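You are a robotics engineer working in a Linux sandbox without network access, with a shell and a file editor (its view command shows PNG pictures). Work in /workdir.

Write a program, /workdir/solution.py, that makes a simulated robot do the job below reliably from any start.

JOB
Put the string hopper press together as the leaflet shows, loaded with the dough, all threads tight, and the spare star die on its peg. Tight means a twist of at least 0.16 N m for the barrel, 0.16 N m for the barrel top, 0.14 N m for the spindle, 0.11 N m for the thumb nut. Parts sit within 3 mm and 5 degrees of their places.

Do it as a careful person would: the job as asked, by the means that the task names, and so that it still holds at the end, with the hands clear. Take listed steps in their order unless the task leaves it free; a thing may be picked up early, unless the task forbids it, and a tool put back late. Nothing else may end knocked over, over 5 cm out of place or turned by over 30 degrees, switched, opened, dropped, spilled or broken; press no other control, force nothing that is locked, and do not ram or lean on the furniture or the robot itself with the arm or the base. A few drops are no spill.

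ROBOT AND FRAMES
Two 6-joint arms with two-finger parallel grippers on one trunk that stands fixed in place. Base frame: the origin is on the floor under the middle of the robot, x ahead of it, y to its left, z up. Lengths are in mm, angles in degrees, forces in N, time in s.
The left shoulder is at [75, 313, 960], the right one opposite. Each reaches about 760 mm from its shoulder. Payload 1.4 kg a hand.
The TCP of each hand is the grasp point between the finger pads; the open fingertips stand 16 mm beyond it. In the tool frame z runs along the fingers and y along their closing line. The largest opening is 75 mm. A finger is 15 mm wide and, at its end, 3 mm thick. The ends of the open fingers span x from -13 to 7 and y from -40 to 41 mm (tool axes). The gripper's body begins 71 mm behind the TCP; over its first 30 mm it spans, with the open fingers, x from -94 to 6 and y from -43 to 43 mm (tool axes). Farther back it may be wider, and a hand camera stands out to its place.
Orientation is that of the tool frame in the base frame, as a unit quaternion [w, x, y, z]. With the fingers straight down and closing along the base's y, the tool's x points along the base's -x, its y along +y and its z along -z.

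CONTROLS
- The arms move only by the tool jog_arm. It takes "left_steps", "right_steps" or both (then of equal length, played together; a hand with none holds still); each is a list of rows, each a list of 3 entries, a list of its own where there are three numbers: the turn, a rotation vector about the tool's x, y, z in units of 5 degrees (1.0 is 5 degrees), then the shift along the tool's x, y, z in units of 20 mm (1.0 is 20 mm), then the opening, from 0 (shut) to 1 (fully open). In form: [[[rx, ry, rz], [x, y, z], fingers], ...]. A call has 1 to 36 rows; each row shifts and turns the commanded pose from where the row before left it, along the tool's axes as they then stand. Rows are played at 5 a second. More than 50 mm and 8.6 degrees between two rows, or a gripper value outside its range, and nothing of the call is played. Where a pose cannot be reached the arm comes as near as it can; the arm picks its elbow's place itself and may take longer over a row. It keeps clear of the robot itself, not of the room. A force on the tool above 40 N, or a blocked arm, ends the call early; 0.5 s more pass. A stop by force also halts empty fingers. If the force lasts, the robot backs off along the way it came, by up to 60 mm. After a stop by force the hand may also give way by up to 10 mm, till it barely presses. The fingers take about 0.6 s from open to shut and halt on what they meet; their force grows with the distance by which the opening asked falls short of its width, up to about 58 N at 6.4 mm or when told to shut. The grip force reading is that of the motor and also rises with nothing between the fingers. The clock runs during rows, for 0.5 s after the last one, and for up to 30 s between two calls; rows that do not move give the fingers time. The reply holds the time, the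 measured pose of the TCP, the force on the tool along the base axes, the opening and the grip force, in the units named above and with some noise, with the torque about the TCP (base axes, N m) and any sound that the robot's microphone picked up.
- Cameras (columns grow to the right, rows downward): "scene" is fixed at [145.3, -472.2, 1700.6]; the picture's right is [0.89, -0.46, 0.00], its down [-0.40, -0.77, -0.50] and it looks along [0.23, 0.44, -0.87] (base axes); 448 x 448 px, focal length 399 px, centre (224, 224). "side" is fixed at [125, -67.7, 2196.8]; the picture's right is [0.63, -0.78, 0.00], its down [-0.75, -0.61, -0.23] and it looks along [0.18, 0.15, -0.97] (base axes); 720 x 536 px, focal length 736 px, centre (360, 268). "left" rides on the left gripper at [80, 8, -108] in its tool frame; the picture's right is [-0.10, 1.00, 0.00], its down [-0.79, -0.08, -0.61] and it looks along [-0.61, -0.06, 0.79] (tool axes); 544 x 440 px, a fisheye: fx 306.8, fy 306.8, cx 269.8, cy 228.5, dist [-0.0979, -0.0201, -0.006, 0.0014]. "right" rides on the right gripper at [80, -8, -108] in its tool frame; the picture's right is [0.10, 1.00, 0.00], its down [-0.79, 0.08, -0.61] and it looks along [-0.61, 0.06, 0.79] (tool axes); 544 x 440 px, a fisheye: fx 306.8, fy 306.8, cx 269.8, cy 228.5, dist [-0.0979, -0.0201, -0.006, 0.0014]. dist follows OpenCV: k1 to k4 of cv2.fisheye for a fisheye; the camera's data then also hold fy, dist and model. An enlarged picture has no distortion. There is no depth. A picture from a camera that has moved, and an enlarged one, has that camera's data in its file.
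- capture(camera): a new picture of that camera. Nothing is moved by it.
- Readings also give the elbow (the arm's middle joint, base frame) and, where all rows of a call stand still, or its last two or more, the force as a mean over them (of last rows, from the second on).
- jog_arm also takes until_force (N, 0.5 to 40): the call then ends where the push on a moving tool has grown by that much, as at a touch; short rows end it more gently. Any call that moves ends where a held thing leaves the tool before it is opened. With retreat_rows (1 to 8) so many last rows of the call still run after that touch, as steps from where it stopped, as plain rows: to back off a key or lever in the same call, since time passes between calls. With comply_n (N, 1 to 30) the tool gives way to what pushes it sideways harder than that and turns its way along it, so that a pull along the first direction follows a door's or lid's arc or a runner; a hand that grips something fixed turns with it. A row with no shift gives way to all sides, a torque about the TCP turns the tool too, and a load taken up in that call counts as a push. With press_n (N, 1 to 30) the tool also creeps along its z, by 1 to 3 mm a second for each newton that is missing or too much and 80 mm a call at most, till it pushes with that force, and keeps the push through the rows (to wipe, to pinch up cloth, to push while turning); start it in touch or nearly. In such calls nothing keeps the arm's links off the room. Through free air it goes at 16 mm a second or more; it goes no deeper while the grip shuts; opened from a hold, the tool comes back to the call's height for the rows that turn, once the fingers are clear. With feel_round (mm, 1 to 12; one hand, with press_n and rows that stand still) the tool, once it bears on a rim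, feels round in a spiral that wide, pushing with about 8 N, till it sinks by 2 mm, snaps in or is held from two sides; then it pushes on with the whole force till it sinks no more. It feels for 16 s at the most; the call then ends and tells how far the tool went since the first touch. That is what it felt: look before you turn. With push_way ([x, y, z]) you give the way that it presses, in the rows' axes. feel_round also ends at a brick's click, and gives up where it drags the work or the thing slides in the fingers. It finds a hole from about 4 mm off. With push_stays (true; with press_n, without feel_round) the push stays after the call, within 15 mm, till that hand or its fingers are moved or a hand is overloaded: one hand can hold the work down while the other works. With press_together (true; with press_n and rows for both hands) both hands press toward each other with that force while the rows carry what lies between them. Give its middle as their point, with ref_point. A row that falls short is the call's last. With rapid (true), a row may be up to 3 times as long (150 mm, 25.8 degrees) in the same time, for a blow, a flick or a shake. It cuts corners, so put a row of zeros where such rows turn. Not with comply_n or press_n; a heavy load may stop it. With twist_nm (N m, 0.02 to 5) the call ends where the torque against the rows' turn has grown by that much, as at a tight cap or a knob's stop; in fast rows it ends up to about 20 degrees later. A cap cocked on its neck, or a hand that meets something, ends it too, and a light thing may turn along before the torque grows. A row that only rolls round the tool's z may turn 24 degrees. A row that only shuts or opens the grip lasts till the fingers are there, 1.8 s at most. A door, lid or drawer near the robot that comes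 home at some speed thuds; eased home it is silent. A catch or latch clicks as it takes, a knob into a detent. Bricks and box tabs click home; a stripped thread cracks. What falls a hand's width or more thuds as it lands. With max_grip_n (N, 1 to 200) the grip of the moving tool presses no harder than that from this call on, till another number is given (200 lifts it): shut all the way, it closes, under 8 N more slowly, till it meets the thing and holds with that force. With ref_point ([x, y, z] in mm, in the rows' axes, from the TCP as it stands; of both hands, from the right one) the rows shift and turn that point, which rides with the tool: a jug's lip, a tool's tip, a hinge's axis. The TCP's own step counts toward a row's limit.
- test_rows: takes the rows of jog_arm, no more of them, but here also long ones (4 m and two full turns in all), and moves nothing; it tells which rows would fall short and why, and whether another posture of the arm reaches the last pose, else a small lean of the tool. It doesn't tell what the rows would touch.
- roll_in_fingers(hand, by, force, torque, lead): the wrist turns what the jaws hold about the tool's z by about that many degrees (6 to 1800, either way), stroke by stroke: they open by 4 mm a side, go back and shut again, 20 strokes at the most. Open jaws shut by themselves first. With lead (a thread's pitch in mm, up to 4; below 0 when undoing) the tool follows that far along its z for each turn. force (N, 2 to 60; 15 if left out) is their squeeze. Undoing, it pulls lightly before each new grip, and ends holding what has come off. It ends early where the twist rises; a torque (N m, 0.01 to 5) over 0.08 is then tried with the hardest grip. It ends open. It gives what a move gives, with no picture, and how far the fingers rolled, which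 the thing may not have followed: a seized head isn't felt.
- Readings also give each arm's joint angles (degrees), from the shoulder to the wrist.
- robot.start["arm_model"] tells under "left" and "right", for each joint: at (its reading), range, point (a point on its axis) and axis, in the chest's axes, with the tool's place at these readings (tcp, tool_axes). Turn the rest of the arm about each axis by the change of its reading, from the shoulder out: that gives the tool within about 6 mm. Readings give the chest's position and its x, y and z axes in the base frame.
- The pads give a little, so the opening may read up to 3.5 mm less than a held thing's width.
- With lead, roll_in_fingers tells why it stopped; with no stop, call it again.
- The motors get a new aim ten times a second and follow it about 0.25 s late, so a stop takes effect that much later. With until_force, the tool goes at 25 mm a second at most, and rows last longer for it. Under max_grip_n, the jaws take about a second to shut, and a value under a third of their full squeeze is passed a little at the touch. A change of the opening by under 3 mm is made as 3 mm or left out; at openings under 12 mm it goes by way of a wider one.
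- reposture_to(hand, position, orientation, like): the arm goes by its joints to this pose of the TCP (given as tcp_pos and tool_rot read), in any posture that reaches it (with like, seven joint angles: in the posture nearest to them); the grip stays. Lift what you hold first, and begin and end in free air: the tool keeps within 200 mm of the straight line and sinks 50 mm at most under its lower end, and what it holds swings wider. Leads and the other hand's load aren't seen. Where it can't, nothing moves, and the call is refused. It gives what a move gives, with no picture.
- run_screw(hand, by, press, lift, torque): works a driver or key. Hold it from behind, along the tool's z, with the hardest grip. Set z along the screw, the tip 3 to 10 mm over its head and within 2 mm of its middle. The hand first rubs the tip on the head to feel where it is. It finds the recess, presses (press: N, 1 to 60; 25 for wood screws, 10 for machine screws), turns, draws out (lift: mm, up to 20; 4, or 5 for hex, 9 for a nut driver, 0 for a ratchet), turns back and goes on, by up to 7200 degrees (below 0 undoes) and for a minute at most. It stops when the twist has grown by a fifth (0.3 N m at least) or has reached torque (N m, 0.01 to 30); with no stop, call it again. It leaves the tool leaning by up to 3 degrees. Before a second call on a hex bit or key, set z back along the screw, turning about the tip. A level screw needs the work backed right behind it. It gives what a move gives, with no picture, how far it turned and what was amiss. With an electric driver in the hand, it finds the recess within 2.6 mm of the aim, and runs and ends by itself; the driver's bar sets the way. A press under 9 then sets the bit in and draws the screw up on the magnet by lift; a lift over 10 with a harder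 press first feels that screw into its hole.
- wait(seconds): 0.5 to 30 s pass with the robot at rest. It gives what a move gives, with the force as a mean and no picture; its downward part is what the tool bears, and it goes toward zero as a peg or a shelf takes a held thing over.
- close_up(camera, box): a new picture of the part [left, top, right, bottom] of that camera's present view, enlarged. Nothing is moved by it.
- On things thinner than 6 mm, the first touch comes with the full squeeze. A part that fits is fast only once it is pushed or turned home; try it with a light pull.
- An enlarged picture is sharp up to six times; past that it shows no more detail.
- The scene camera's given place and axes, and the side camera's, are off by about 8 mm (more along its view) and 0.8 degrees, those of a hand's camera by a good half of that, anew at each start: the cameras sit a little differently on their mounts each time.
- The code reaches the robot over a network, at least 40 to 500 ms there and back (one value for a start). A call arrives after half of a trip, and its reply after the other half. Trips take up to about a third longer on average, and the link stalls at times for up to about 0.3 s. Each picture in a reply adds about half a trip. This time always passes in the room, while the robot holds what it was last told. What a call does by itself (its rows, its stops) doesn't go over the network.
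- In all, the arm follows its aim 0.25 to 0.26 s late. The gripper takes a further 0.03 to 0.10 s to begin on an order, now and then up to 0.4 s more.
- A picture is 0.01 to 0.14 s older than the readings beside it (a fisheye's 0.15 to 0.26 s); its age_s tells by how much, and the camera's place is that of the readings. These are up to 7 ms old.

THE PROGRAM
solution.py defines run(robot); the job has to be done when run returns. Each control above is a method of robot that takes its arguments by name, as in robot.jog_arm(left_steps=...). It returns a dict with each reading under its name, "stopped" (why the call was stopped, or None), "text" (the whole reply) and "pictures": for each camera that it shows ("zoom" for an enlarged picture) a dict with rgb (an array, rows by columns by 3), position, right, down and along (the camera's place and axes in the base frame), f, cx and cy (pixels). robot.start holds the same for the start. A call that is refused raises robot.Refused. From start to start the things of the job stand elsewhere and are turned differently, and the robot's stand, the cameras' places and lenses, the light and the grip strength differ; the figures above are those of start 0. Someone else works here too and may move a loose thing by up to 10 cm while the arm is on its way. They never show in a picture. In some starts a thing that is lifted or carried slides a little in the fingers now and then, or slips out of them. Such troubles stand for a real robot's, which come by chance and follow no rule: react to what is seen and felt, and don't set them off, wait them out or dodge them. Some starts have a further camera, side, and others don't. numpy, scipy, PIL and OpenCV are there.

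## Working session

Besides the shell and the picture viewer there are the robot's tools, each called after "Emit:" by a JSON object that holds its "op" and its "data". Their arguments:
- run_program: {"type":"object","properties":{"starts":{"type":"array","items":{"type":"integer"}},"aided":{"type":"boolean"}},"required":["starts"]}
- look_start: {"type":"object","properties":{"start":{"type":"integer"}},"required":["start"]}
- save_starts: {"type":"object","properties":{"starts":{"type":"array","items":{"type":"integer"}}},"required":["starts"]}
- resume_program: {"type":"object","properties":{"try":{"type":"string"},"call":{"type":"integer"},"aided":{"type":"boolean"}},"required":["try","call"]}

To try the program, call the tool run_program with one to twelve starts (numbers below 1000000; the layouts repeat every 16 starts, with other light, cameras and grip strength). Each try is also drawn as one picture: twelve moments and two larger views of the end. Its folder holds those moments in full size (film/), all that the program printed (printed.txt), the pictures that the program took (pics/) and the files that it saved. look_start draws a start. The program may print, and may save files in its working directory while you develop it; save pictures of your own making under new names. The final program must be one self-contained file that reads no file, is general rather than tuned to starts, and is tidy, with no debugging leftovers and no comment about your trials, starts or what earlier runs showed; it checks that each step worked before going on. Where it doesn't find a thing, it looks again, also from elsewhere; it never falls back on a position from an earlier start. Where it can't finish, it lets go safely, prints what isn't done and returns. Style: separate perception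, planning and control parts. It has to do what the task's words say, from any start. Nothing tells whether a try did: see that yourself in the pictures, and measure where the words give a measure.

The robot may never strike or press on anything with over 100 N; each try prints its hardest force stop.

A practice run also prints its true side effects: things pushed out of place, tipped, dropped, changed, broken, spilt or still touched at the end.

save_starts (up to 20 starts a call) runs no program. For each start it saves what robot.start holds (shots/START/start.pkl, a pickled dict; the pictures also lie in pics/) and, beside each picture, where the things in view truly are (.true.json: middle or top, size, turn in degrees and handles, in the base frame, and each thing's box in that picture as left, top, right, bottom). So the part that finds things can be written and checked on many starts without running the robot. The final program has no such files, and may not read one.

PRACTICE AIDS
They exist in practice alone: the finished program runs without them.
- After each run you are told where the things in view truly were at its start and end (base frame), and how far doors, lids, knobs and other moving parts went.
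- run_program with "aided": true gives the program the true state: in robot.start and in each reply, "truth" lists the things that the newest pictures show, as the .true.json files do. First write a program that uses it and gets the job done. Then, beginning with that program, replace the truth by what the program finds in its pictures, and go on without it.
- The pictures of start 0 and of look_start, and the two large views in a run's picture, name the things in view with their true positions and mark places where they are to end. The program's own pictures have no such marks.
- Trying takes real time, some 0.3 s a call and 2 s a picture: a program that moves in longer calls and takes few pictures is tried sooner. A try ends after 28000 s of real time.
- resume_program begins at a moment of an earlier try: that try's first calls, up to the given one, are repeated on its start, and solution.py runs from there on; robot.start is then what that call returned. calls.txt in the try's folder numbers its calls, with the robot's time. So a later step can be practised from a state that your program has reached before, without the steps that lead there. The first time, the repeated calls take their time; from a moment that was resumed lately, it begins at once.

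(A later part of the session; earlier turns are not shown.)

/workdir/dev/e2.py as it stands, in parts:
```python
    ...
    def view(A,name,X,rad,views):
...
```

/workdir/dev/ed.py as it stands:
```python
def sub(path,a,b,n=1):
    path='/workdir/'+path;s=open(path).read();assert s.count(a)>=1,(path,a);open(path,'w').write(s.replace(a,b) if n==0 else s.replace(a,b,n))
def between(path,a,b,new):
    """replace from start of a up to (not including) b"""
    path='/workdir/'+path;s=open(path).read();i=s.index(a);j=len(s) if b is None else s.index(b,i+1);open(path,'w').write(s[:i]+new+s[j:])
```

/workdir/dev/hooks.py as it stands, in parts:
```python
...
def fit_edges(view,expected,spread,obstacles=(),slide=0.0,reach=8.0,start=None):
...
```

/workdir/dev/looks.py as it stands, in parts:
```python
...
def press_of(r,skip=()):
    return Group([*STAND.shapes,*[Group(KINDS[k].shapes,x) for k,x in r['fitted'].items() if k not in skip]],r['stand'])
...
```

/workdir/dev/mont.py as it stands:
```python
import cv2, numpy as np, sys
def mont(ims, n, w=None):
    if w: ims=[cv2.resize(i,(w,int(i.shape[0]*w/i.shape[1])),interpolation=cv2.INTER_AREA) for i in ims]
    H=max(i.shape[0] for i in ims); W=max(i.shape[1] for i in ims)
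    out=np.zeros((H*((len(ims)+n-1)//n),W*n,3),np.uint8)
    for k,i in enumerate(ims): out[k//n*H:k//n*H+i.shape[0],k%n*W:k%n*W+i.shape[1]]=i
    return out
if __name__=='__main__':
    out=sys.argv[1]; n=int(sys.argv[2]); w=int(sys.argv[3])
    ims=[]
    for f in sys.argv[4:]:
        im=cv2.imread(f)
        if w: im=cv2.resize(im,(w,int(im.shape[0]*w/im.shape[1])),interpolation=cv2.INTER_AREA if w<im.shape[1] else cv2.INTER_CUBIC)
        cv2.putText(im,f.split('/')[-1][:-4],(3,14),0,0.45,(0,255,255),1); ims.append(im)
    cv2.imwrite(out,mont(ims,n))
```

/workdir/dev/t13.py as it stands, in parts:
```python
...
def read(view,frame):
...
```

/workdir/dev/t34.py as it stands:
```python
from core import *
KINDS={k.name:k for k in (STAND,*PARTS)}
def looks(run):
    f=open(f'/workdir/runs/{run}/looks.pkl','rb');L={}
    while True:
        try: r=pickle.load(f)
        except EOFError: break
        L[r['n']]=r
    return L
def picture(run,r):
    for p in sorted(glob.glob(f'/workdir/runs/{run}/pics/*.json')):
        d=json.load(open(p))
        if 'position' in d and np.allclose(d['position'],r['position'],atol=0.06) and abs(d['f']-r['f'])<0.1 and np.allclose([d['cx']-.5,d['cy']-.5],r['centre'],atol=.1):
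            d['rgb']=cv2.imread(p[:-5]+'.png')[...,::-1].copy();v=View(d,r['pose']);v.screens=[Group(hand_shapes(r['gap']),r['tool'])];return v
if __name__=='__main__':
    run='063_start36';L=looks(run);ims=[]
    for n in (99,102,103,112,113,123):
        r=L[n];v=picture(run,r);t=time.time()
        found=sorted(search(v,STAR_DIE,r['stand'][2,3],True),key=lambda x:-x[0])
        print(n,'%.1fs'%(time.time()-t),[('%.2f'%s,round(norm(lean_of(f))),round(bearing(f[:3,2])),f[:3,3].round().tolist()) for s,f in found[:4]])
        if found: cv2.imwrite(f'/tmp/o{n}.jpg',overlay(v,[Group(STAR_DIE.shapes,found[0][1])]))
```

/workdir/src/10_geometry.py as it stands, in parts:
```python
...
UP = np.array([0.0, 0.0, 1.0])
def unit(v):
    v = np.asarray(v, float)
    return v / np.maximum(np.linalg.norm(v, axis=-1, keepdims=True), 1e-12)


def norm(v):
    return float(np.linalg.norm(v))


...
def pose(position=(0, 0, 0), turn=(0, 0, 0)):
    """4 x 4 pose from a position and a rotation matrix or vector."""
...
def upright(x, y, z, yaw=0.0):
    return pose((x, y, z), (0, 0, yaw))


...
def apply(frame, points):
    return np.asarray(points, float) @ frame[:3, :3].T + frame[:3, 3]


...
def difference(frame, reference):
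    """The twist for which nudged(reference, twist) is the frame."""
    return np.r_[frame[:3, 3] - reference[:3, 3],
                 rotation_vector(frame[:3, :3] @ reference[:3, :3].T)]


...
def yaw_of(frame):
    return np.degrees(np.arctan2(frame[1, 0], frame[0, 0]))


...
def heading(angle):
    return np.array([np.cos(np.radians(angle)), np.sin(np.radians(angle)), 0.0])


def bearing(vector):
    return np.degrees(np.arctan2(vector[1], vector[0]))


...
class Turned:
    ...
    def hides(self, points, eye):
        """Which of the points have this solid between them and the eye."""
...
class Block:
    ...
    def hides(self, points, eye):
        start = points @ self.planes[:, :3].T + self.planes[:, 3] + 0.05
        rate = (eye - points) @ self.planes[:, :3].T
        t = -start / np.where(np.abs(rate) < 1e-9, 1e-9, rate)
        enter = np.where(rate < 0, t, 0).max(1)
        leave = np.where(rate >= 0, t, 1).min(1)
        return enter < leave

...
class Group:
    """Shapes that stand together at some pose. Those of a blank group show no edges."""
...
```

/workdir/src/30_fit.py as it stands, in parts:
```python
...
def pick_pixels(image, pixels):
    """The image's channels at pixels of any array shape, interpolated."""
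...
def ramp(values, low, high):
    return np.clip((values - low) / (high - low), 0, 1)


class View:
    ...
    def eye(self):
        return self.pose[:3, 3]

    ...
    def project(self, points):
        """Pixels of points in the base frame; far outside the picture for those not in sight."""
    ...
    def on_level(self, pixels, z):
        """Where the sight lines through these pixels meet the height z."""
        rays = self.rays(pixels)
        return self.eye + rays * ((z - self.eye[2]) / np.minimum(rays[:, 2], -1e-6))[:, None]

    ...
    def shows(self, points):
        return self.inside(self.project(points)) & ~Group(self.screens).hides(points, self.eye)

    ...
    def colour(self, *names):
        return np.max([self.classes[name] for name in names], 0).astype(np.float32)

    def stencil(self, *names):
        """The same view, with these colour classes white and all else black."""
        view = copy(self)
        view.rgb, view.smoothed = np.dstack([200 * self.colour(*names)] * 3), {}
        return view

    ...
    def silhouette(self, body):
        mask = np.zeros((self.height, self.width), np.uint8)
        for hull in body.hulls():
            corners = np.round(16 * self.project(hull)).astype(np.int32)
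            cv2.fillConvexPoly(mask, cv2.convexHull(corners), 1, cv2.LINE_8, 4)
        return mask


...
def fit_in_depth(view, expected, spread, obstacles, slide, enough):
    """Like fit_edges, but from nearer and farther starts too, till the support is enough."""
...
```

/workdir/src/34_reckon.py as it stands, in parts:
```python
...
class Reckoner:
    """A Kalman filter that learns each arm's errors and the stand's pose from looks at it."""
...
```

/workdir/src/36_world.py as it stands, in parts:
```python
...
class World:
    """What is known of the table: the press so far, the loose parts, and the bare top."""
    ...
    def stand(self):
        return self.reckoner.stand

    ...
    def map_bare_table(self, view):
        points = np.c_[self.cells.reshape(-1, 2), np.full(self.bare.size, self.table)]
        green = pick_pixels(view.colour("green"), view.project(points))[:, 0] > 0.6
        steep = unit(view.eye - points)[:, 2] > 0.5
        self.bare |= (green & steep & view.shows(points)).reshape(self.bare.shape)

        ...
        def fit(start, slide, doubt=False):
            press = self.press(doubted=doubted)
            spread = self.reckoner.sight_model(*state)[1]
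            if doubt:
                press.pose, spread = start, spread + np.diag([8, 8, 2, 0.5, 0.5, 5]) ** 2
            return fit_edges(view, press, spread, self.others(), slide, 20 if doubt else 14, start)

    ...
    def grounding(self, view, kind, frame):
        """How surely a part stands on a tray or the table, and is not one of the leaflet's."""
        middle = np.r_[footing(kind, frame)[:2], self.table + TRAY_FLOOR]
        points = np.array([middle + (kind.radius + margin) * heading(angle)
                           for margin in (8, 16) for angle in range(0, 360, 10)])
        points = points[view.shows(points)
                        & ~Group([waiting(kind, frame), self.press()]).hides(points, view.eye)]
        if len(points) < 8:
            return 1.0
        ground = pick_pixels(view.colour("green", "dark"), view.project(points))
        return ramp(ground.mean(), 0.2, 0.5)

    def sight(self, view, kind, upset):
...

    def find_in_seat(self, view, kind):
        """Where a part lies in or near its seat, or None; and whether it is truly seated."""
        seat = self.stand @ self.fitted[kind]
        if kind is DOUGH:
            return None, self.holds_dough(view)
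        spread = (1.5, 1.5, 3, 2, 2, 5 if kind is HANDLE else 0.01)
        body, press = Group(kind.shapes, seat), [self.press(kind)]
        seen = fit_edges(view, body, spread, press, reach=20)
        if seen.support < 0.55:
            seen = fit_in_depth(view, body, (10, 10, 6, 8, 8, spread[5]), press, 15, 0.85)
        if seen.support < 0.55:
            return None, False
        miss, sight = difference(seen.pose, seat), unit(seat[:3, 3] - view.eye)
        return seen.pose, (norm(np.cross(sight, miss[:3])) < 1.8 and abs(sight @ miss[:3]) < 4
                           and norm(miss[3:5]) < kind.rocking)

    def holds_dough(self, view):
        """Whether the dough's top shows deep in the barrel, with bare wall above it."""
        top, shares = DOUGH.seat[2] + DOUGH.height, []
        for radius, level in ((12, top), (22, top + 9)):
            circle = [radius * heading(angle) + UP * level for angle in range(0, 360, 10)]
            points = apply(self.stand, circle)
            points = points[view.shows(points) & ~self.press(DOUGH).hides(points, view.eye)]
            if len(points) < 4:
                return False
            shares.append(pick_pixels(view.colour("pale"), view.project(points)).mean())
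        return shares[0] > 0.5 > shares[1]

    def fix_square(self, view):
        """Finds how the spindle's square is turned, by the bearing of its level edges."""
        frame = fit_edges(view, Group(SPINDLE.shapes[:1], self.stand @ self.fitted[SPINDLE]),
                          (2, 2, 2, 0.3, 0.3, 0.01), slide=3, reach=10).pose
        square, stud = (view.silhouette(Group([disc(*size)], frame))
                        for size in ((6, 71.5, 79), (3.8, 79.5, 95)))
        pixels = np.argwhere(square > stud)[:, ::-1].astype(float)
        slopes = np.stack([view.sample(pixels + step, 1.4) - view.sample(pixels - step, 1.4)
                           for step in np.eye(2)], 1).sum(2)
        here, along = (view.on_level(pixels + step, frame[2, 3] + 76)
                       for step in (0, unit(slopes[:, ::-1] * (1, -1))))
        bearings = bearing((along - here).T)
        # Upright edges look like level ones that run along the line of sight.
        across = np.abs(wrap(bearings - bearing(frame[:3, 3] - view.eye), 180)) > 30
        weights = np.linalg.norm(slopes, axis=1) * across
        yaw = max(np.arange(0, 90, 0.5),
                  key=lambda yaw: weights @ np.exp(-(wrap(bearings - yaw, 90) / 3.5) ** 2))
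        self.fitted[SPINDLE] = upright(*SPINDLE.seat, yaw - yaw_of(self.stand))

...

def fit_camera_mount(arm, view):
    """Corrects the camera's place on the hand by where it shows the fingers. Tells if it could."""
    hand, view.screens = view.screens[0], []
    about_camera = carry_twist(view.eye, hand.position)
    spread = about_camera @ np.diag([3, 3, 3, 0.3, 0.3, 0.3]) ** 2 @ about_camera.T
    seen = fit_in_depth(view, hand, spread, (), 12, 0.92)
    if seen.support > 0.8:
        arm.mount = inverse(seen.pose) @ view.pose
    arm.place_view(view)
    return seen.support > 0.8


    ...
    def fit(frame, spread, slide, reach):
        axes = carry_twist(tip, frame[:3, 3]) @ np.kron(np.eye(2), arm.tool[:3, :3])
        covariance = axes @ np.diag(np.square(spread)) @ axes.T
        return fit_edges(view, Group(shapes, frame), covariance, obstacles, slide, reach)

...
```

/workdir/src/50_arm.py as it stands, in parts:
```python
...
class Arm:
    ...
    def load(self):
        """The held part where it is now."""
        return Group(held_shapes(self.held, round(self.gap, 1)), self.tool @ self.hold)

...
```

```bash
cd /workdir && cat > dev/t48.py <<'P'
import pickle,glob,sys,numpy as np,re
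def recs(p):
    f=open(p,'rb')
    while True:
        try: yield pickle.load(f)
        except Exception: return
for d in sorted(glob.glob('runs/0[678]*_start*')):
    try: R=list(recs(d+'/looks.pkl'))
    except Exception: continue
    log=open(d+'/dev.log').read()
    pulls=[int(x) for x in re.findall(r'\[(\d+)\] . pull',log)]
    last={};out=[]
    heldn=set()
    for r in R:
        if r['held']: heldn.add(r['held'])
        t=r['truth'].get('press stand')
        if not t: continue
        c=np.array([*t['centre'][:2],t['yaw']],float)
        if last and np.linalg.norm((c-last['c'])[:2])>8:
            pulled=any(last['n']<=p<=r['n'] for p in pulls)
            out.append('%s%d-%d %s held=%s fit=%d'%('pull ' if pulled else 'MOVED ',last['n'],r['n'],(c-last['c']).astype(int).tolist(),r['held'],len(r['fitted'])))
        last=dict(c=c,n=r['n'])
    if any('MOVED' in o for o in out): print(d[5:],out)
P
python3 dev/t48.py; awk '$2>121 && $2<175' runs/082_start151/calls.txt | tr '\n' ';'
```

```text
062_start40 ['MOVED 10-13 [-44, 28, 0] held=None fit=0', 'pull 63-80 [-135, -77, 6] held=None fit=0']
062_start49 ['MOVED 7-10 [-58, 18, 1] held=None fit=0', 'pull 72-89 [-125, -28, -10] held=None fit=0']
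070_start100 ['MOVED 13-16 [63, 22, 5] held=None fit=0', 'pull 59-74 [-70, -18, 15] held=None fit=0', 'pull 78-91 [-63, 4, 14] held=None fit=0', 'pull 95-105 [-12, -5, -1] held=None fit=0']
070_start105 ['MOVED 32-35 [-69, 46, 1] held=None fit=0', 'pull 63-79 [-118, -72, 6] held=None fit=0']
083_start151 ['MOVED 10-13 [-49, 19, -4] held=None fit=0', 'pull 58-70 [-38, -4, 12] held=None fit=0', 'pull 73-86 [-51, -20, 4] held=None fit=0']
69 121.8 s jog_arm;70 123.5 s jog_arm;71 125.0 s jog_arm;72 127.4 s jog_arm;73 127.6 s close_up;74 130.8 s jog_arm;75 135.2 s jog_arm;76 135.4 s close_up;77 137.8 s jog_arm;78 138.1 s close_up;79 140.8 s jog_arm;80 142.7 s jog_arm;81 143.8 s jog_arm;82 148.8 s jog_arm;83 149.1 s close_up;84 150.3 s capture;85 156.9 s jog_arm;86 158.6 s jog_arm;87 159.7 s jog_arm;88 161.5 s jog_arm;89 162.4 s jog_arm;90 167.3 s jog_arm;91 169.7 s jog_arm;92 170.8 s jog_arm;93 171.9 s jog_arm;94 173.1 s jog_arm;95 174.2 s jog_arm;
```

Emit:
{"op": "resume_program", "data": {"try": "082_start151", "call": 81, "aided": true}}

```text
start 151: the program ran to its end; ended at 144 s after 0 calls; force stops 0; side effects: press star is still touched; picture: runs/085_start151/film.png
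truly, at the start (base frame, mm): press stand middle [548.0, -3.0, 761.0], turned 130.0 degrees; brass die middle [441.0, 221.0, 735.0], turned -94.0 degrees; star die middle [449.0, 326.0, 735.0], turned -94.0 degrees; dough roll middle [569.0, 316.0, 751.0], turned -94.0 degrees; piston middle [403.0, -216.0, 736.0], turned -89.0 degrees; cross handle middle [479.0, -264.0, 731.0], turned -89.0 degrees; barrel middle [558.0, -213.0, 765.0], turned -89.0 degrees; barrel top middle [588.0, 246.0, 742.0], turned -8.0 degrees; spindle middle [560.0, -318.0, 769.0], turned -89.0 degrees; thumb nut middle [405.0, -321.0, 736.0], turned -89.0 degrees; yellow t-shirt middle [532.0, 600.0, 742.0], its own corners (two of the hem, then the upper outer ends) [[481.0, 576.0, 723.0], [536.0, 606.0, 722.0], [565.0, 538.0, 721.0], [488.0, 715.0, 721.0]], the middle of its top edge [578.0, 635.0, 722.0], 22% lying open; parts tray middle [511.0, 276.0, 727.0], turned -94.0 degrees; parts tray middle [479.0, -274.0, 733.0], turned -89.0 degrees
truly, at the end (base frame, mm): press stand middle [497.0, -38.0, 761.0], turned 142.0 degrees; brass die middle [441.0, 221.0, 735.0], turned -94.0 degrees; star die middle [448.0, 325.0, 750.0], turned -95.0 degrees; dough roll middle [569.0, 317.0, 751.0], turned -94.0 degrees; piston middle [403.0, -216.0, 736.0], turned -89.0 degrees; cross handle middle [479.0, -264.0, 731.0], turned -89.0 degrees; barrel middle [558.0, -213.0, 765.0], turned -89.0 degrees; barrel top middle [588.0, 246.0, 742.0], turned -8.0 degrees; spindle middle [560.0, -318.0, 769.0], turned -89.0 degrees; thumb nut middle [405.0, -321.0, 736.0], turned -89.0 degrees; parts tray middle [511.0, 276.0, 727.0], turned -94.0 degrees; yellow t-shirt middle [532.0,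 600.0, 742.0], its own corners (two of the hem, then the upper outer ends) [[481.0, 576.0, 723.0], [536.0, 606.0, 722.0], [565.0, 538.0, 721.0], [488.0, 715.0, 721.0]], the middle of its top edge [578.0, 635.0, 722.0], 22% lying open; parts tray middle [479.0, -274.0, 733.0], turned -89.0 degrees; leaflet middle [820.0, 85.0, 853.0], turned -80.0 degrees
clock 143.8
left_tcp_pos [444.0, 325.6, 762.4]
left_finger_gap 45.6
left_grip_force 19.5
left_contact_force [0.6, 0.0, 0.9]
left_joint angles [-4.5, 32.7, 0.0, 116.5, 9.7, 87.8, -2.1]
```

```bash
cd /workdir && cat > dev/t49.py <<'P'
import pickle,glob,sys,numpy as np,re
sys.path.insert(0,'dev')
from core import *
def recs(p):
    f=open(p,'rb')
    while True:
        try: yield pickle.load(f)
        except Exception: return
R=list(recs('runs/083_start161/looks.pkl'));print(len(R),R[5].keys())
P
python3 dev/t49.py; cat dev/core.py dev/looks.py; sed -n 1,40p dev/t40.py; grep -h "TROUBLE" runs/0[678]*/dev.log | grep -v "TROUBLE fit\|TROUBLE place" | sed 's/^\[[0-9]*\] //; s/(\[.*//; s/None$//; s/in row [0-9]* (.*hand)//' | cut -c1-110 | sort | uniq -c | sort -rn | head -40
```

```text
198 dict_keys(['n', 'side', 'f', 'centre', 'position', 'pose', 'tool', 'gap', 'held', 'hold', 'stand', 'fitted', 'loose', 'truth'])
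import glob,os,sys,pickle,json,time
_d=os.path.dirname(os.path.abspath(__file__))
for _f in sorted(glob.glob(_d+'/../src/*.py')): exec(compile(open(_f).read(),_f,'exec'))
np.set_printoptions(precision=2,suppress=True,linewidth=170)
from mont import mont
def overlay(view,bodies,scale=1,flip=True):
    im=cv2.resize(view.rgb[...,::-1],None,fx=scale,fy=scale,interpolation=cv2.INTER_CUBIC)
    for b in bodies:
        o=Outline(view,b,[x for x in [*view.screens,*bodies] if x is not b])
        if len(o)<1: continue
        _,px,n=o.place();way,w=o.offsets(3)
        for p,a,b in zip(px,way,w):
            cv2.circle(im,tuple(np.round(((p+0.5)*scale-0.5)*16).astype(int)),int(16*0.9),(255,255,0) if b>0 and abs(a)<1.5 else (255,0,255),-1,cv2.LINE_AA,4)
    return im[::-1,::-1].copy() if flip else im
def tool_of(r,h):
    q=r[h+'_tool_rot'];return pose(r[h+'_tcp_pos'],Rotation.from_quat([*q[1:],q[0]]).as_matrix())
TRUE={'stand':'press stand','dough':'dough roll'}
from core import *
from scipy.spatial import cKDTree
KINDS={k.name:k for k in (STAND,*PARTS)}
def looks(run,first=False):
    run=sorted(glob.glob('/workdir/runs/%s*'%run))[0];f=open(run+'/looks.pkl','rb');R={}
    while True:
        try: r=pickle.load(f)
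        except EOFError: break
        if not(first and r['n'] in R): R[r['n']]=r
    J=[(p,json.load(open(p))) for p in sorted(glob.glob(run+'/pics/*.json')) if 'true' not in p]
    for r in R.values():
        for p,j in J:
            if np.allclose(j['position'],r['position'],atol=.01) and abs(j['f']-r['f'])<.01 and abs(j['cx']-.5-r['centre'][0])<.01: r['file']=p
    return R
def view_of(r):
    j=json.load(open(r['file']));j['rgb']=cv2.imread(r['file'][:-4]+'png')[...,::-1].copy()
    v=View(j,r['pose'].copy());v.screens=[Group(hand_shapes(r['gap']),r['tool'])];return v
def press_of(r,skip=()):
    return Group([*STAND.shapes,*[Group(KINDS[k].shapes,x) for k,x in r['fitted'].items() if k not in skip]],r['stand'])
def shapefit(make,params,free,items,reaches=(6,4,3,2,2,2),sig=1.5):
    """items: [view, pose, spread(6), obstacles]; make(params,i)->shapes"""
    p0=dict(params);n=len(free);priors=[it[1].copy() for it in items]
    for reach in reaches:
        N=n+6*len(items);H=np.zeros((N,N));g=np.zeros(N);sup=[]
        for i,k in enumerate(free):H[i,i]+=sig**-2;g[i]+=(p0[k]-params[k])/sig**2
        for vi,(v,P,spread,obst) in enumerate(items):
            body=Group(make(params,vi),P);o=Outline(v,body,[*v.screens,*obst]);sup.append(o.support(1.2))
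            pts,px,nr=o.place();way,w=o.offsets(reach)
            grad=np.stack([((v.project(pts+0.05*a)-px)*nr).sum(1) for a in np.eye(3)],1)/0.05
            J=np.zeros((len(pts),N));s=slice(n+6*vi,n+6*vi+6);J[:,s]=np.c_[grad,np.radians(np.cross(pts-body.position,grad))]
            step=max(5/v.scale(body.position),0.5)
            for i,k in enumerate(free):
                Q=dict(params);Q[k]+=1e-4;B=Group(make(Q,vi),P).edges(v.eye,step)[0];d,j=cKDTree(B).query(pts)
                J[:,i]=((B[j]-pts)/1e-4*(d<1e-2)[:,None]*grad).sum(1)
            wt=w/(1+(3*way/reach)**2)**2/1.2**2
            H+=J.T@(J*wt[:,None]);g+=J.T@(way*wt)
            W=np.diag(1/np.square(np.array(spread,float)));H[s,s]+=W;g[s]+=W@difference(priors[vi],P)
        d=np.linalg.solve(H,g);C=np.linalg.inv(H)
        for i,k in enumerate(free):params[k]+=d[i]
        for vi,it in enumerate(items):it[1]=nudged(it[1],d[n+6*vi:n+6*vi+6])
    print(' '.join(f'{k}={params[k]:.2f}({C[i,i]**.5:.2f})' for i,k in enumerate(free)),'\n  support',np.array(sup))
    ims=[overlay(v,[Group(make(params,i),P),*obst]) for i,(v,P,_,obst) in enumerate(items)]
    cv2.imwrite('/tmp/m.jpg',np.hstack([cv2.resize(im,(544,544)) if im.shape[0]!=544 else im for im in ims[:3]]))
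from t34 import *
import re
def cases():
    for d in sorted(glob.glob('/workdir/runs/08[01]_*')):
        run=os.path.basename(d);L=looks(run);last=L[max(L)]['truth']
        for l in open(d+'/dev.log'):
            m=re.match(r'\[(\d+)\] (SPOT|ZOOM) (.*)',l)
            if m and 'none' not in l:
                r=L[int(m[1])];yield run,m[2],m[3],r,picture(run,r),last
def ground(view,kind,frame,table,stand):
    foot=footing(kind,frame);body=waiting(kind,frame)
    ring=np.array([heading(a) for a in range(0,360,10)])
    pts=np.vstack([foot*(1,1,0)+UP*(table+TRAY_FLOOR)+(kind.radius+m)*ring for m in (8,16)])
    pts=pts[view.shows(pts)&~Group([body,Group(STAND.shapes,stand)]).hides(pts,view.eye)]
    if not len(pts): return np.nan,np.nan,np.nan,0
    rgb=cv2.GaussianBlur(view.rgb.astype(np.float32),(0,0),0.8)+4
    c=pick_pixels(rgb,view.project(pts));v=c.max(1);s=1-c.min(1)/v
    g=pick_pixels(view.colour('green'),view.project(pts))[:,0]
    return np.mean(np.maximum(g,ramp(v,150,120)*ramp(s,.45,.35))),np.percentile(v,80),np.percentile(s,80),len(pts)
if __name__=='__main__':
    R=[]
    for run,what,name,r,v,T in cases():
        if v is None: print('no pic',run,what,name);continue
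        table=r['stand'][2,3]
        for kind in (PARTS if what=='SPOT' else [KINDS[name]]):
            t=T.get(TRUE.get(kind.name,kind.name))
            found=search(v,kind,table)
            if what=='ZOOM' and not found: R.append((run,what,name,r['n'],kind.name,0,0,0,0,(np.nan,)*4,0,np.eye(4)))
            for s,f in found:
                body=waiting(kind,f);o=Outline(v,body,v.screens)
                R.append((run,what,name,r['n'],kind.name,s,norm(footing(kind,f)[:2]-t['centre'][:2]),match_colour(v,kind,body,1)[0],o.support(2 if v.scale(body.position)>CLOSE else 1.2),ground(v,kind,f,table,r['stand']),norm(f[:3,3]-v.eye),f))
    pickle.dump(R,open('/tmp/R.pkl','wb'))
      9 TROUBLE locate star die the star die is not to be seen 
      8 TROUBLE confirm star die the star die is not in its seat 
      5 TROUBLE take star die the star die is not where it was 
      5 TROUBLE put_in cross handle the cross handle does not go in 
      4 TROUBLE take spindle a move was stopped: stopped : the held thing left the tool; the commanded pose is now the
      4 TROUBLE take barrel top the barrel top is not where it was 
      3 TROUBLE take dough a move was stopped: stopped : the held thing left the tool; the commanded pose is now the m
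      2 TROUBLE take star die the star die is not as it was 
      2 TROUBLE take dough the dough is not as it was 
      2 TROUBLE put_in barrel the barrel does not go in 
      2 TROUBLE put_back brass die a pose is out of reach 
      2 TROUBLE bring thumb nut a move was stopped: stopped : the held thing left the tool; the commanded pose is now 
      2 TROUBLE bring dough a move was stopped: stopped : the held thing left the tool; the commanded pose is now the 
      2 TROUBLE bring cross handle a move was stopped: stopped : the held thing left the tool; the commanded pose is n
      2 TROUBLE bring brass die a move was stopped: stopped : the held thing left the tool; the commanded pose is now 
      2 TROUBLE bring barrel top a move was stopped: stopped : the held thing left the tool; the commanded pose is now
      1 TROUBLE take star die the fingers did not close on the star die 
      1 TROUBLE take spindle the spindle is not where it was 
      1 TROUBLE take piston the piston is not where it was 
      1 TROUBLE take piston a move was stopped: stopped : the held thing left the tool; the commanded pose is now the 
      1 TROUBLE take cross handle there is no free way for the arm 
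      1 TROUBLE take cross handle the cross handle lies the other way up 
      1 TROUBLE take barrel top the fingers did not close on the barrel top 
      1 TROUBLE take barrel top the barrel top is not as it was 
      1 TROUBLE take barrel top a move was stopped: stopped : the held thing left the tool; the commanded pose is now 
      1 TROUBLE take barrel the barrel is not as it was 
      1 TROUBLE put_in star die the star die does not go in 
      1 TROUBLE put_in star die the stand is not to be seen 
      1 TROUBLE put_in star die a move was stopped: out of reach 
      1 TROUBLE put_back barrel top a move was stopped: stopped : the held thing left the tool; the commanded pose is 
      1 TROUBLE locate brass die the brass die is not to be seen 
      1 TROUBLE confirm barrel top the barrel top is not in its seat 
      1 TROUBLE bring star die a move was stopped: stopped : the held thing left the tool; the commanded pose is now t
      1 TROUBLE bring piston a move was stopped: stopped : the held thing left the tool; the commanded pose is now the
```

```bash
cd /workdir/dev && sed -n 1,25p t34.py | cut -c1-200; cat > t50.py <<'P'
from t34 import *
import re
def fill(view,kind,frame,press):
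    body=Group(kind.shapes,frame)
    mask=cv2.erode(view.silhouette(body),np.ones((5,5)))
    px=np.argwhere(mask)[::23,::-1].astype(float)
    pts=view.on_level(px,apply(frame,UP*kind.height)[2])
    ok=~Group([press,*view.screens]).hides(pts,view.eye)
    return pick_pixels(view.colour(*kind.colours),px[ok]).mean() if ok.any() else np.nan
def cases():
    for d in sorted(glob.glob('/workdir/runs/08[13]_*')):
        run=os.path.basename(d);L=looks(run)
        for l in open(d+'/dev.log'):
            m=re.match(r'\[(\d+)\] WATCH confirm (.*) est',l)
            if m: r=L[int(m[1])];yield run,KINDS[m[2]],r,picture(run,r)
if __name__=='__main__':
    S={}
    for run,kind,r,v in cases():
        if v is None: continue
        tests=[(kind,'in')]
        i=PARTS.index(kind)
        if i+1<len(PARTS) and kind is not STAR_DIE: tests.append((PARTS[i+1],'absent'))
        for k,what in tests:
            if k is DOUGH: continue
            seat=r['stand']@(r['fitted'][k.name] if what=='in' else upright(*k.seat,yaw_of(r['fitted'].get('spindle',np.eye(4)))))
            press=press_of(r,[k.name])
            spread=(1.5,1.5,3,2,2,5 if k is HANDLE else .01)
            a=fit_edges(v,Group(k.shapes,seat),spread,[press],reach=20)
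            b=fit_in_depth(v,Group(k.shapes,seat),(10,10,6,8,8,spread[5]),[press],25,0.95)
            S.setdefault((k.name,what),[]).append((a.support,b.support,norm(difference(b.pose,seat)[:3]),fill(v,k,a.pose,press)))
    for k,x in S.items():
        x=np.array(x);print(k,'\n near',np.sort(x[:,0]),'\n wide-near',np.sort(x[:,1]-x[:,0]),'\n off',np.sort(x[:,2]).round(),'\n fill',np.sort(x[:,3]))
P
time python3 t50.py
```

```text
from core import *
KINDS={k.name:k for k in (STAND,*PARTS)}
def looks(run):
    f=open(f'/workdir/runs/{run}/looks.pkl','rb');L={}
    while True:
        try: r=pickle.load(f)
        except EOFError: break
        L[r['n']]=r
    return L
def picture(run,r):
    for p in sorted(glob.glob(f'/workdir/runs/{run}/pics/*.json')):
        d=json.load(open(p))
        if 'position' in d and np.allclose(d['position'],r['position'],atol=0.06) and abs(d['f']-r['f'])<0.1 and np.allclose([d['cx']-.5,d['cy']-.5],r['centre'],atol=.1):
            d['rgb']=cv2.imread(p[:-5]+'.png')[...,::-1].copy();v=View(d,r['pose']);v.screens=[Group(hand_shapes(r['gap']),r['tool'])];return v
if __name__=='__main__':
    run='063_start36';L=looks(run);ims=[]
    for n in (99,102,103,112,113,123):
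        r=L[n];v=picture(run,r);t=time.time()
        found=sorted(search(v,STAR_DIE,r['stand'][2,3],True),key=lambda x:-x[0])
        print(n,'%.1fs'%(time.time()-t),[('%.2f'%s,round(norm(lean_of(f))),round(bearing(f[:3,2])),f[:3,3].round().tolist()) for s,f in found[:4]])
        if found: cv2.imwrite(f'/tmp/o{n}.jpg',overlay(v,[Group(STAR_DIE.shapes,found[0][1])]))Traceback (most recent call last):
  File "/workdir/dev/t50.py", line 26, in <module>
    press=press_of(r,[k.name])
          ^^^^^^^^
NameError: name 'press_of' is not defined

real	0m0.620s
user	0m0.685s
sys	0m0.075s
```

```bash
cd /workdir/dev && sed -i '2a def press_of(r,skip=()): return Group([*STAND.shapes,*[Group(KINDS[k].shapes,x) for k,x in r["fitted"].items() if k not in skip]],r["stand"])' t50.py && time python3 t50.py
```

```text
('star die', 'in') 
 near [0.95 0.98 0.99 0.99 0.99 0.99 0.99 1.   1.   1.   1.   1.   1.   1.  ] 
 wide-near [-0.  0.  0.  0.  0.  0.  0.  0.  0.  0.  0.  0.  0.  0.] 
 off [0. 1. 1. 1. 1. 1. 1. 1. 1. 1. 2. 2. 2. 3.] 
 fill [0.41 0.91 0.91 0.92 0.93 0.93 0.93 0.93 0.94 0.94 0.94 0.94 0.96 0.96]
('brass die', 'in') 
 near [0.95 0.96 0.96 0.97 0.97 0.97 0.98 0.98 0.99 0.99 0.99 0.99 1.   1.  ] 
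 wide-near [-0.06 -0.03 -0.02 -0.01 -0.01 -0.   -0.   -0.   -0.    0.    0.    0.    0.01  0.02] 
 off [ 0.  0.  0.  0.  1.  1.  1.  1.  1.  1.  1.  3. 20. 21.] 
 fill [0.96 0.98 0.99 0.99 0.99 1.   1.   1.   1.   1.   1.   1.   1.   1.  ]
('barrel', 'absent') 
 near [0.19 0.2  0.21 0.22 0.23 0.23 0.23 0.24 0.24 0.25 0.25 0.25 0.25 0.25] 
 wide-near [0.02 0.02 0.05 0.06 0.07 0.07 0.08 0.08 0.08 0.08 0.1  0.13 0.19 0.24] 
 off [ 4.  5.  5.  7.  7.  7.  8. 10. 11. 13. 18. 19. 20. 22.] 
 fill [0.29 0.41 0.41 0.41 0.42 0.42 0.43 0.43 0.43 0.44 0.44 0.44 0.45 0.46]
('barrel', 'in') 
 near [0.84 0.84 0.85 0.86 0.86 0.86 0.86 0.87 0.87 0.88 0.88 0.89 0.94 1.  ] 
 wide-near [-0. -0. -0. -0. -0.  0.  0.  0.  0.  0.  0.  0.  0.  0.] 
 off [0. 0. 0. 0. 0. 0. 0. 0. 0. 0. 0. 0. 0. 0.] 
 fill [0.8  0.82 0.83 0.83 0.83 0.84 0.84 0.84 0.85 0.85 0.85 0.86 0.87 0.9 ]
('piston', 'absent') 
 near [0.02 0.03 0.03 0.04 0.04 0.04 0.05 0.07 0.08 0.08 0.09 0.1  0.13 0.22] 
 wide-near [0.35 0.36 0.41 0.42 0.43 0.43 0.47 0.48 0.48 0.49 0.51 0.55 0.56 0.57] 
 off [14. 14. 14. 14. 17. 17. 17. 20. 25. 26. 26. 26. 27. 27.] 
 fill [0.34 0.35 0.45 0.47 0.47 0.49 0.51 0.55 0.55 0.55 0.57 0.58 0.58 0.61]
('piston', 'in') 
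 near [0.85 0.86 0.87 0.87 0.88 0.94 0.94 0.95 0.95 0.95 0.96 0.96 0.98 0.98] 
 wide-near [-0.01 -0.01 -0.   -0.   -0.    0.    0.    0.    0.    0.    0.    0.01  0.01  0.01] 
 off [0. 0. 0. 1. 1. 1. 1. 1. 1. 2. 2. 2. 2. 3.] 
 fill [0.41 0.44 0.6  0.64 0.65 0.65 0.71 0.75 0.75 0.75 0.76 0.79 0.79 0.84]
('barrel top', 'absent') 
 near [0.14 0.15 0.16 0.16 0.17 0.18 0.18 0.2  0.21 0.22 0.23 0.23 0.23 0.24] 
 wide-near [0.33 0.39 0.41 0.43 0.46 0.46 0.49 0.51 0.52 0.55 0.56 0.59 0.6  0.62] 
 off [27. 28. 30. 30. 31. 31. 31. 31. 32. 32. 32. 32. 32. 33.] 
 fill [0.34 0.37 0.38 0.39 0.4  0.4  0.41 0.41 0.41 0.41 0.42 0.42 0.44 0.49]
('barrel top', 'in') 
 near [0.86 0.87 0.87 0.89 0.89 0.89 0.89 0.9  0.9  0.92 0.92 0.93 0.94 0.94] 
 wide-near [0. 0. 0. 0. 0. 0. 0. 0. 0. 0. 0. 0. 0. 0.] 
 off [0. 0. 0. 0. 0. 0. 0. 0. 0. 0. 1. 1. 1. 1.] 
 fill [0.86 0.87 0.92 0.95 0.97 0.97 0.97 0.97 0.98 0.98 0.98 0.98 0.98 0.98]
('spindle', 'absent') 
 near [0.02 0.12 0.13 0.18 0.18 0.19 0.19 0.19 0.2  0.21 0.24 0.25 0.25 0.31] 
 wide-near [0.01 0.03 0.05 0.06 0.06 0.06 0.08 0.09 0.12 0.14 0.19 0.25 0.3  0.42] 
 off [ 4.  5.  6.  9.  9.  9. 10. 10. 12. 12. 16. 24. 29. 32.] 
 fill [0.   0.   0.   0.03 0.03 0.05 0.05 0.05 0.06 0.07 0.08 0.09 0.2  0.68]
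('spindle', 'in') 
 near [0.72 0.76 0.76 0.8  0.81 0.82 0.83 0.83 0.83 0.84 0.85 0.88 0.89 0.91] 
 wide-near [0.   0.   0.   0.   0.   0.01 0.01 0.01 0.01 0.02 0.02 0.03 0.09 0.1 ] 
 off [0. 0. 1. 1. 1. 1. 1. 1. 1. 1. 1. 1. 8. 9.] 
 fill [0.43 0.52 0.58 0.59 0.63 0.66 0.67 0.69 0.71 0.73 0.74 0.76 0.83 0.86]
('cross handle', 'absent') 
 near [0.17 0.19 0.19 0.21 0.22 0.23 0.24 0.24 0.26 0.26 0.27 0.27 0.32 0.35] 
 wide-near [0.   0.04 0.05 0.05 0.07 0.08 0.08 0.08 0.11 0.12 0.12 0.14 0.25 0.31] 
 off [ 9. 10. 11. 12. 12. 13. 15. 16. 17. 18. 20. 24. 26. 31.] 
 fill [0.17 0.2  0.2  0.21 0.23 0.24 0.25 0.26 0.26 0.29 0.3  0.41 0.5  0.65]
('cross handle', 'in') 
 near [0.95 0.97 0.97 0.98 0.98 0.98 0.98 0.98 0.99 0.99 0.99 0.99 1.   1.  ] 
 wide-near [-0.23 -0.02 -0.   -0.    0.    0.    0.    0.    0.    0.    0.    0.    0.01  0.04] 
 off [0. 0. 1. 1. 1. 1. 1. 1. 1. 1. 2. 2. 2. 3.] 
 fill [0.81 0.84 0.91 0.91 0.92 0.92 0.94 0.95 0.95 0.95 0.96 0.96 0.97 0.97]
('thumb nut', 'absent') 
 near [0.21 0.22 0.24 0.28 0.29 0.31 0.31 0.34 0.36 0.38 0.38 0.4  0.45 0.49] 
 wide-near [-0.02  0.11  0.11  0.15  0.16  0.19  0.19  0.2   0.22  0.32  0.32  0.36  0.39  0.57] 
 off [ 5.  6.  6.  7. 10. 12. 13. 14. 16. 17. 18. 23. 24. 24.] 
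 fill [0.01 0.03 0.04 0.06 0.06 0.06 0.07 0.07 0.11 0.12 0.15 0.16 0.24 0.26]
('thumb nut', 'in') 
 near [0.92 0.92 0.94 0.95 0.95 0.95 0.96 0.96 0.97 0.97 0.98 0.98 0.98 0.99] 
 wide-near [-0.02 -0.02 -0.01 -0.01 -0.   -0.   -0.    0.    0.01  0.01  0.01  0.01  0.01  0.03] 
 off [0. 0. 0. 1. 1. 1. 1. 1. 1. 1. 1. 1. 1. 2.] 
 fill [0.89 0.9  0.9  0.92 0.92 0.92 0.93 0.94 0.95 0.96 0.97 0.98 0.98 1.  ]
real	1m39.451s
user	1m56.794s
sys	0m5.884s
```

```bash
cd /workdir && cp -r src dev/old/src_2340 && python3 - <<'P'
import sys;sys.path.insert(0,'/workdir/dev')
from ed import *
# colour at points
sub('src/30_fit.py','''    def stencil(self, *names):''','''    def tint(self, points, *names):
        """How much the picture shows one of these colour classes at each of some points."""
        return pick_pixels(self.colour(*names), self.project(points))[:, 0]

    def stencil(self, *names):''')
sub('src/36_world.py','''        green = pick_pixels(view.colour("green"), view.project(points))[:, 0] > 0.6
''','''        green = view.tint(points, "green") > 0.6
''')
sub('src/36_world.py','''        points = np.array([middle + (kind.radius + margin) * heading(angle)
                           for margin in (8, 16) for angle in range(0, 360, 10)])
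''','''        points = middle + circles(kind.radius + 8, kind.radius + 16)
''')
sub('src/36_world.py','''        if len(points) < 8:
            return 1.0
        ground = pick_pixels(view.colour("green", "dark"), view.project(points))
        return ramp(ground.mean(), 0.2, 0.5)
''','''        return ramp(view.tint(points, "green", "dark").mean(), 0.2, 0.5) if len(points) > 7 else 1
''')
between('src/36_world.py','    def find_in_seat(self','    def fix_square(self','''    def find_in_seat(self, view, kind):
        """Where a part lies in its seat or on the press, or None; and whether it is seated."""
        seat = self.stand @ self.fitted[kind]
        if kind is DOUGH:
            return None, self.holds_dough(view)
        turning, press = 5 if kind is HANDLE else 0.01, [self.press(kind)]
        seen = fit_edges(view, Group(kind.shapes, seat), (1.5, 1.5, 3, 2, 2, turning), press, 0, 20)
        if not bears_out(view, kind, seen, 0.55):
            levels = np.linspace(kind.seat[2], kind.mouth, 3) + self.table
            bodies = [Group(kind.shapes, pose((*seat[:2, 3], z), seat[:3, :3])) for z in levels]
            fits = [fit_edges(view, body, (10, 10, 2, 8, 8, turning), press, slide, 20)
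                    for body in bodies for slide in (8, 25)]
            fits = [fit for fit in fits if bears_out(view, kind, fit, 0.7)
                    and fit.pose[2, 3] > levels[0] - 4]
            if not fits:
                return None, False
            seen = max(fits, key=lambda fit: fit.support)
        miss, sight = difference(seen.pose, seat), unit(seat[:3, 3] - view.eye)
        return seen.pose, (norm(np.cross(sight, miss[:3])) < 1.8 and abs(sight @ miss[:3]) < 4
                           and norm(miss[3:5]) < kind.rocking)

    def holds_dough(self, view):
        """Whether the dough's top shows deep in the barrel, with bare wall above it."""
        top, shares = DOUGH.seat[2] + DOUGH.height, []
        for radius, level in ((12, top), (22, top + 9)):
            points = apply(self.stand, circles(radius) + UP * level)
            points = points[view.shows(points) & ~self.press(DOUGH).hides(points, view.eye)]
            if len(points) < 4:
                return False
            shares.append(view.tint(points, "pale").mean())
        return shares[0] > 0.5 > shares[1]

''')
sub('src/36_world.py','''def fit_camera_mount(arm, view):''','''def bears_out(view, kind, seen, enough):
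    """Whether a fit of a part on the press is to be believed.

    The ring has much the same edges as the brass die, which must therefore show nearly all of
    its own, and its whole face.
    """
    if kind is not BRASS_DIE:
        return seen.support > enough
    face = apply(seen.pose, circles(6, 12, 18) + UP * kind.height)
    return seen.support > 0.85 and view.tint(face, "brass")[view.shows(face)].sum() > 0.85 * len(face)


def fit_camera_mount(arm, view):''')
sub('src/10_geometry.py','''def bearing(vector):''','''def circles(*radii):
    """Points on level circles round the origin."""
    return np.array([r * heading(angle) for r in radii for angle in range(0, 360, 10)])


def bearing(vector):''')
P
sed -n '/^def bears_out/,/^def fit_cam/p' src/36_world.py; cat dev/ed.py; cat > dev/t51.py <<'P'
from t50 import *
S={}
def world_of(r):
    rk=Reckoner({});rk.stand=r['stand'];w=World(rk);w.fitted={KINDS[k]:x for k,x in r['fitted'].items()};return w
if __name__=='__main__':
  for run,kind,r,v in cases():
    if v is None: continue
    tests=[(kind,'in')];i=PARTS.index(kind)
    if i+1<len(PARTS) and kind is not STAR_DIE: tests.append((PARTS[i+1],'absent'))
    for k,what in tests:
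        w=world_of(r)
        if what=='absent': w.fitted[k]=upright(*k.seat,yaw_of(r['fitted'].get('spindle',np.eye(4))))
        p,ok=w.find_in_seat(v,k)
        S.setdefault((k.name,what),[]).append('Y' if ok else '-' if p is None else str(difference(p,w.stand@w.fitted[k]).round().astype(int)))
  for d in sorted(glob.glob('/workdir/runs/08[13]_*')):
    run=os.path.basename(d);L=looks(run)
    n=int(re.findall(r'\[(\d+)\] WATCH drag_stand',open(d+'/dev.log').read())[-1]);r=L[n];v=picture(run,r)
    for k in (BRASS_DIE,STAR_DIE):
        w=world_of(r);w.fitted[k]=upright(*k.seat);p,ok=w.find_in_seat(v,k)
        S.setdefault((k.name,'absent'),[]).append('Y' if ok else '-' if p is None else str(difference(p,w.stand@w.fitted[k]).round().astype(int)))
  for k,x in S.items(): print(k,*x)
P
cd dev; time python3 t51.py
```

```text
def bears_out(view, kind, seen, enough):
    """Whether a fit of a part on the press is to be believed.

    The ring has much the same edges as the brass die, which must therefore show nearly all of
    its own, and its whole face.
    """
    if kind is not BRASS_DIE:
        return seen.support > enough
    face = apply(seen.pose, circles(6, 12, 18) + UP * kind.height)
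    return seen.support > 0.85 and view.tint(face, "brass")[view.shows(face)].sum() > 0.85 * len(face)


def fit_camera_mount(arm, view):
def sub(path,a,b,n=1):
    path='/workdir/'+path;s=open(path).read();assert s.count(a)>=1,(path,a);open(path,'w').write(s.replace(a,b) if n==0 else s.replace(a,b,n))
def between(path,a,b,new):
    """replace from start of a up to (not including) b"""
    path='/workdir/'+path;s=open(path).read();i=s.index(a);j=len(s) if b is None else s.index(b,i+1);open(path,'w').write(s[:i]+new+s[j:])Traceback (most recent call last):
  File "/workdir/dev/t51.py", line 17, in <module>
    n=int(re.findall(r'\[(\d+)\] WATCH drag_stand',open(d+'/dev.log').read())[-1]);r=L[n];v=picture(run,r)
          ~~~~~~~~~~~~~~~~~~~~~~~~~~~~~~~~~~~~~~~~~~~~~~~~~~~~~~~~~~~~~~~~~~~^^^^
IndexError: list index out of range

real	1m2.450s
user	1m3.875s
sys	0m2.737s
```

```bash
cd /workdir && python3 - <<'P'
import sys;sys.path.insert(0,'/workdir/dev')
from ed import *
sub('src/36_world.py','''view.tint(face, "brass")[view.shows(face)].sum() > 0.85 * len(face)''','''view.tint(face, "brass").mean() > 0.85''')
sub('dev/t51.py','''    n=int(re.findall(r'\\[(\\d+)\\] WATCH drag_stand',open(d+'/dev.log').read())[-1]);r=L[n];v=picture(run,r)
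''','''    n=re.findall(r'\\[(\\d+)\\] WATCH drag_stand',open(d+'/dev.log').read())
    if not n or int(n[-1]) not in L: continue
    r=L[int(n[-1])];v=picture(run,r)
''')
P
cd dev; time python3 t51.py
```

```text
('star die', 'in') Y Y Y Y Y Y Y Y Y Y Y Y Y Y
('brass die', 'in') Y Y Y Y Y Y Y Y Y Y Y Y Y Y
('barrel', 'absent') - - - - - - - - - - - - - -
('barrel', 'in') Y Y Y Y Y Y Y Y Y Y Y Y Y Y
('dough', 'absent') - - - - - - - - - - - - - -
('dough', 'in') Y Y Y Y Y Y Y Y Y Y Y Y Y Y
('piston', 'absent') - - - - - - - - - - - - - -
('piston', 'in') Y Y Y Y Y Y Y Y Y Y Y Y Y Y
('barrel top', 'absent') - - - - - - - - - - - - - -
('barrel top', 'in') Y Y Y Y Y Y Y Y Y Y Y Y Y Y
('spindle', 'absent') - - - - - - - - - - - - - -
('spindle', 'in') Y Y Y Y Y Y Y Y Y Y Y Y Y Y
('cross handle', 'absent') - - - - - - - - - - - - - -
('cross handle', 'in') Y Y Y Y Y Y Y Y Y Y Y Y Y Y
('thumb nut', 'absent') - - - - - - - - - - [ 5  8 13  0  4  0] - - -
('thumb nut', 'in') Y Y Y Y Y Y Y Y Y Y Y Y Y Y
('brass die', 'absent') - - - - - - - - - - - - -
('star die', 'absent') - - - - - [ -7 -10   0  -1   1   0] - - - - - - -
real	0m56.086s
user	0m57.294s
sys	0m2.983s
```

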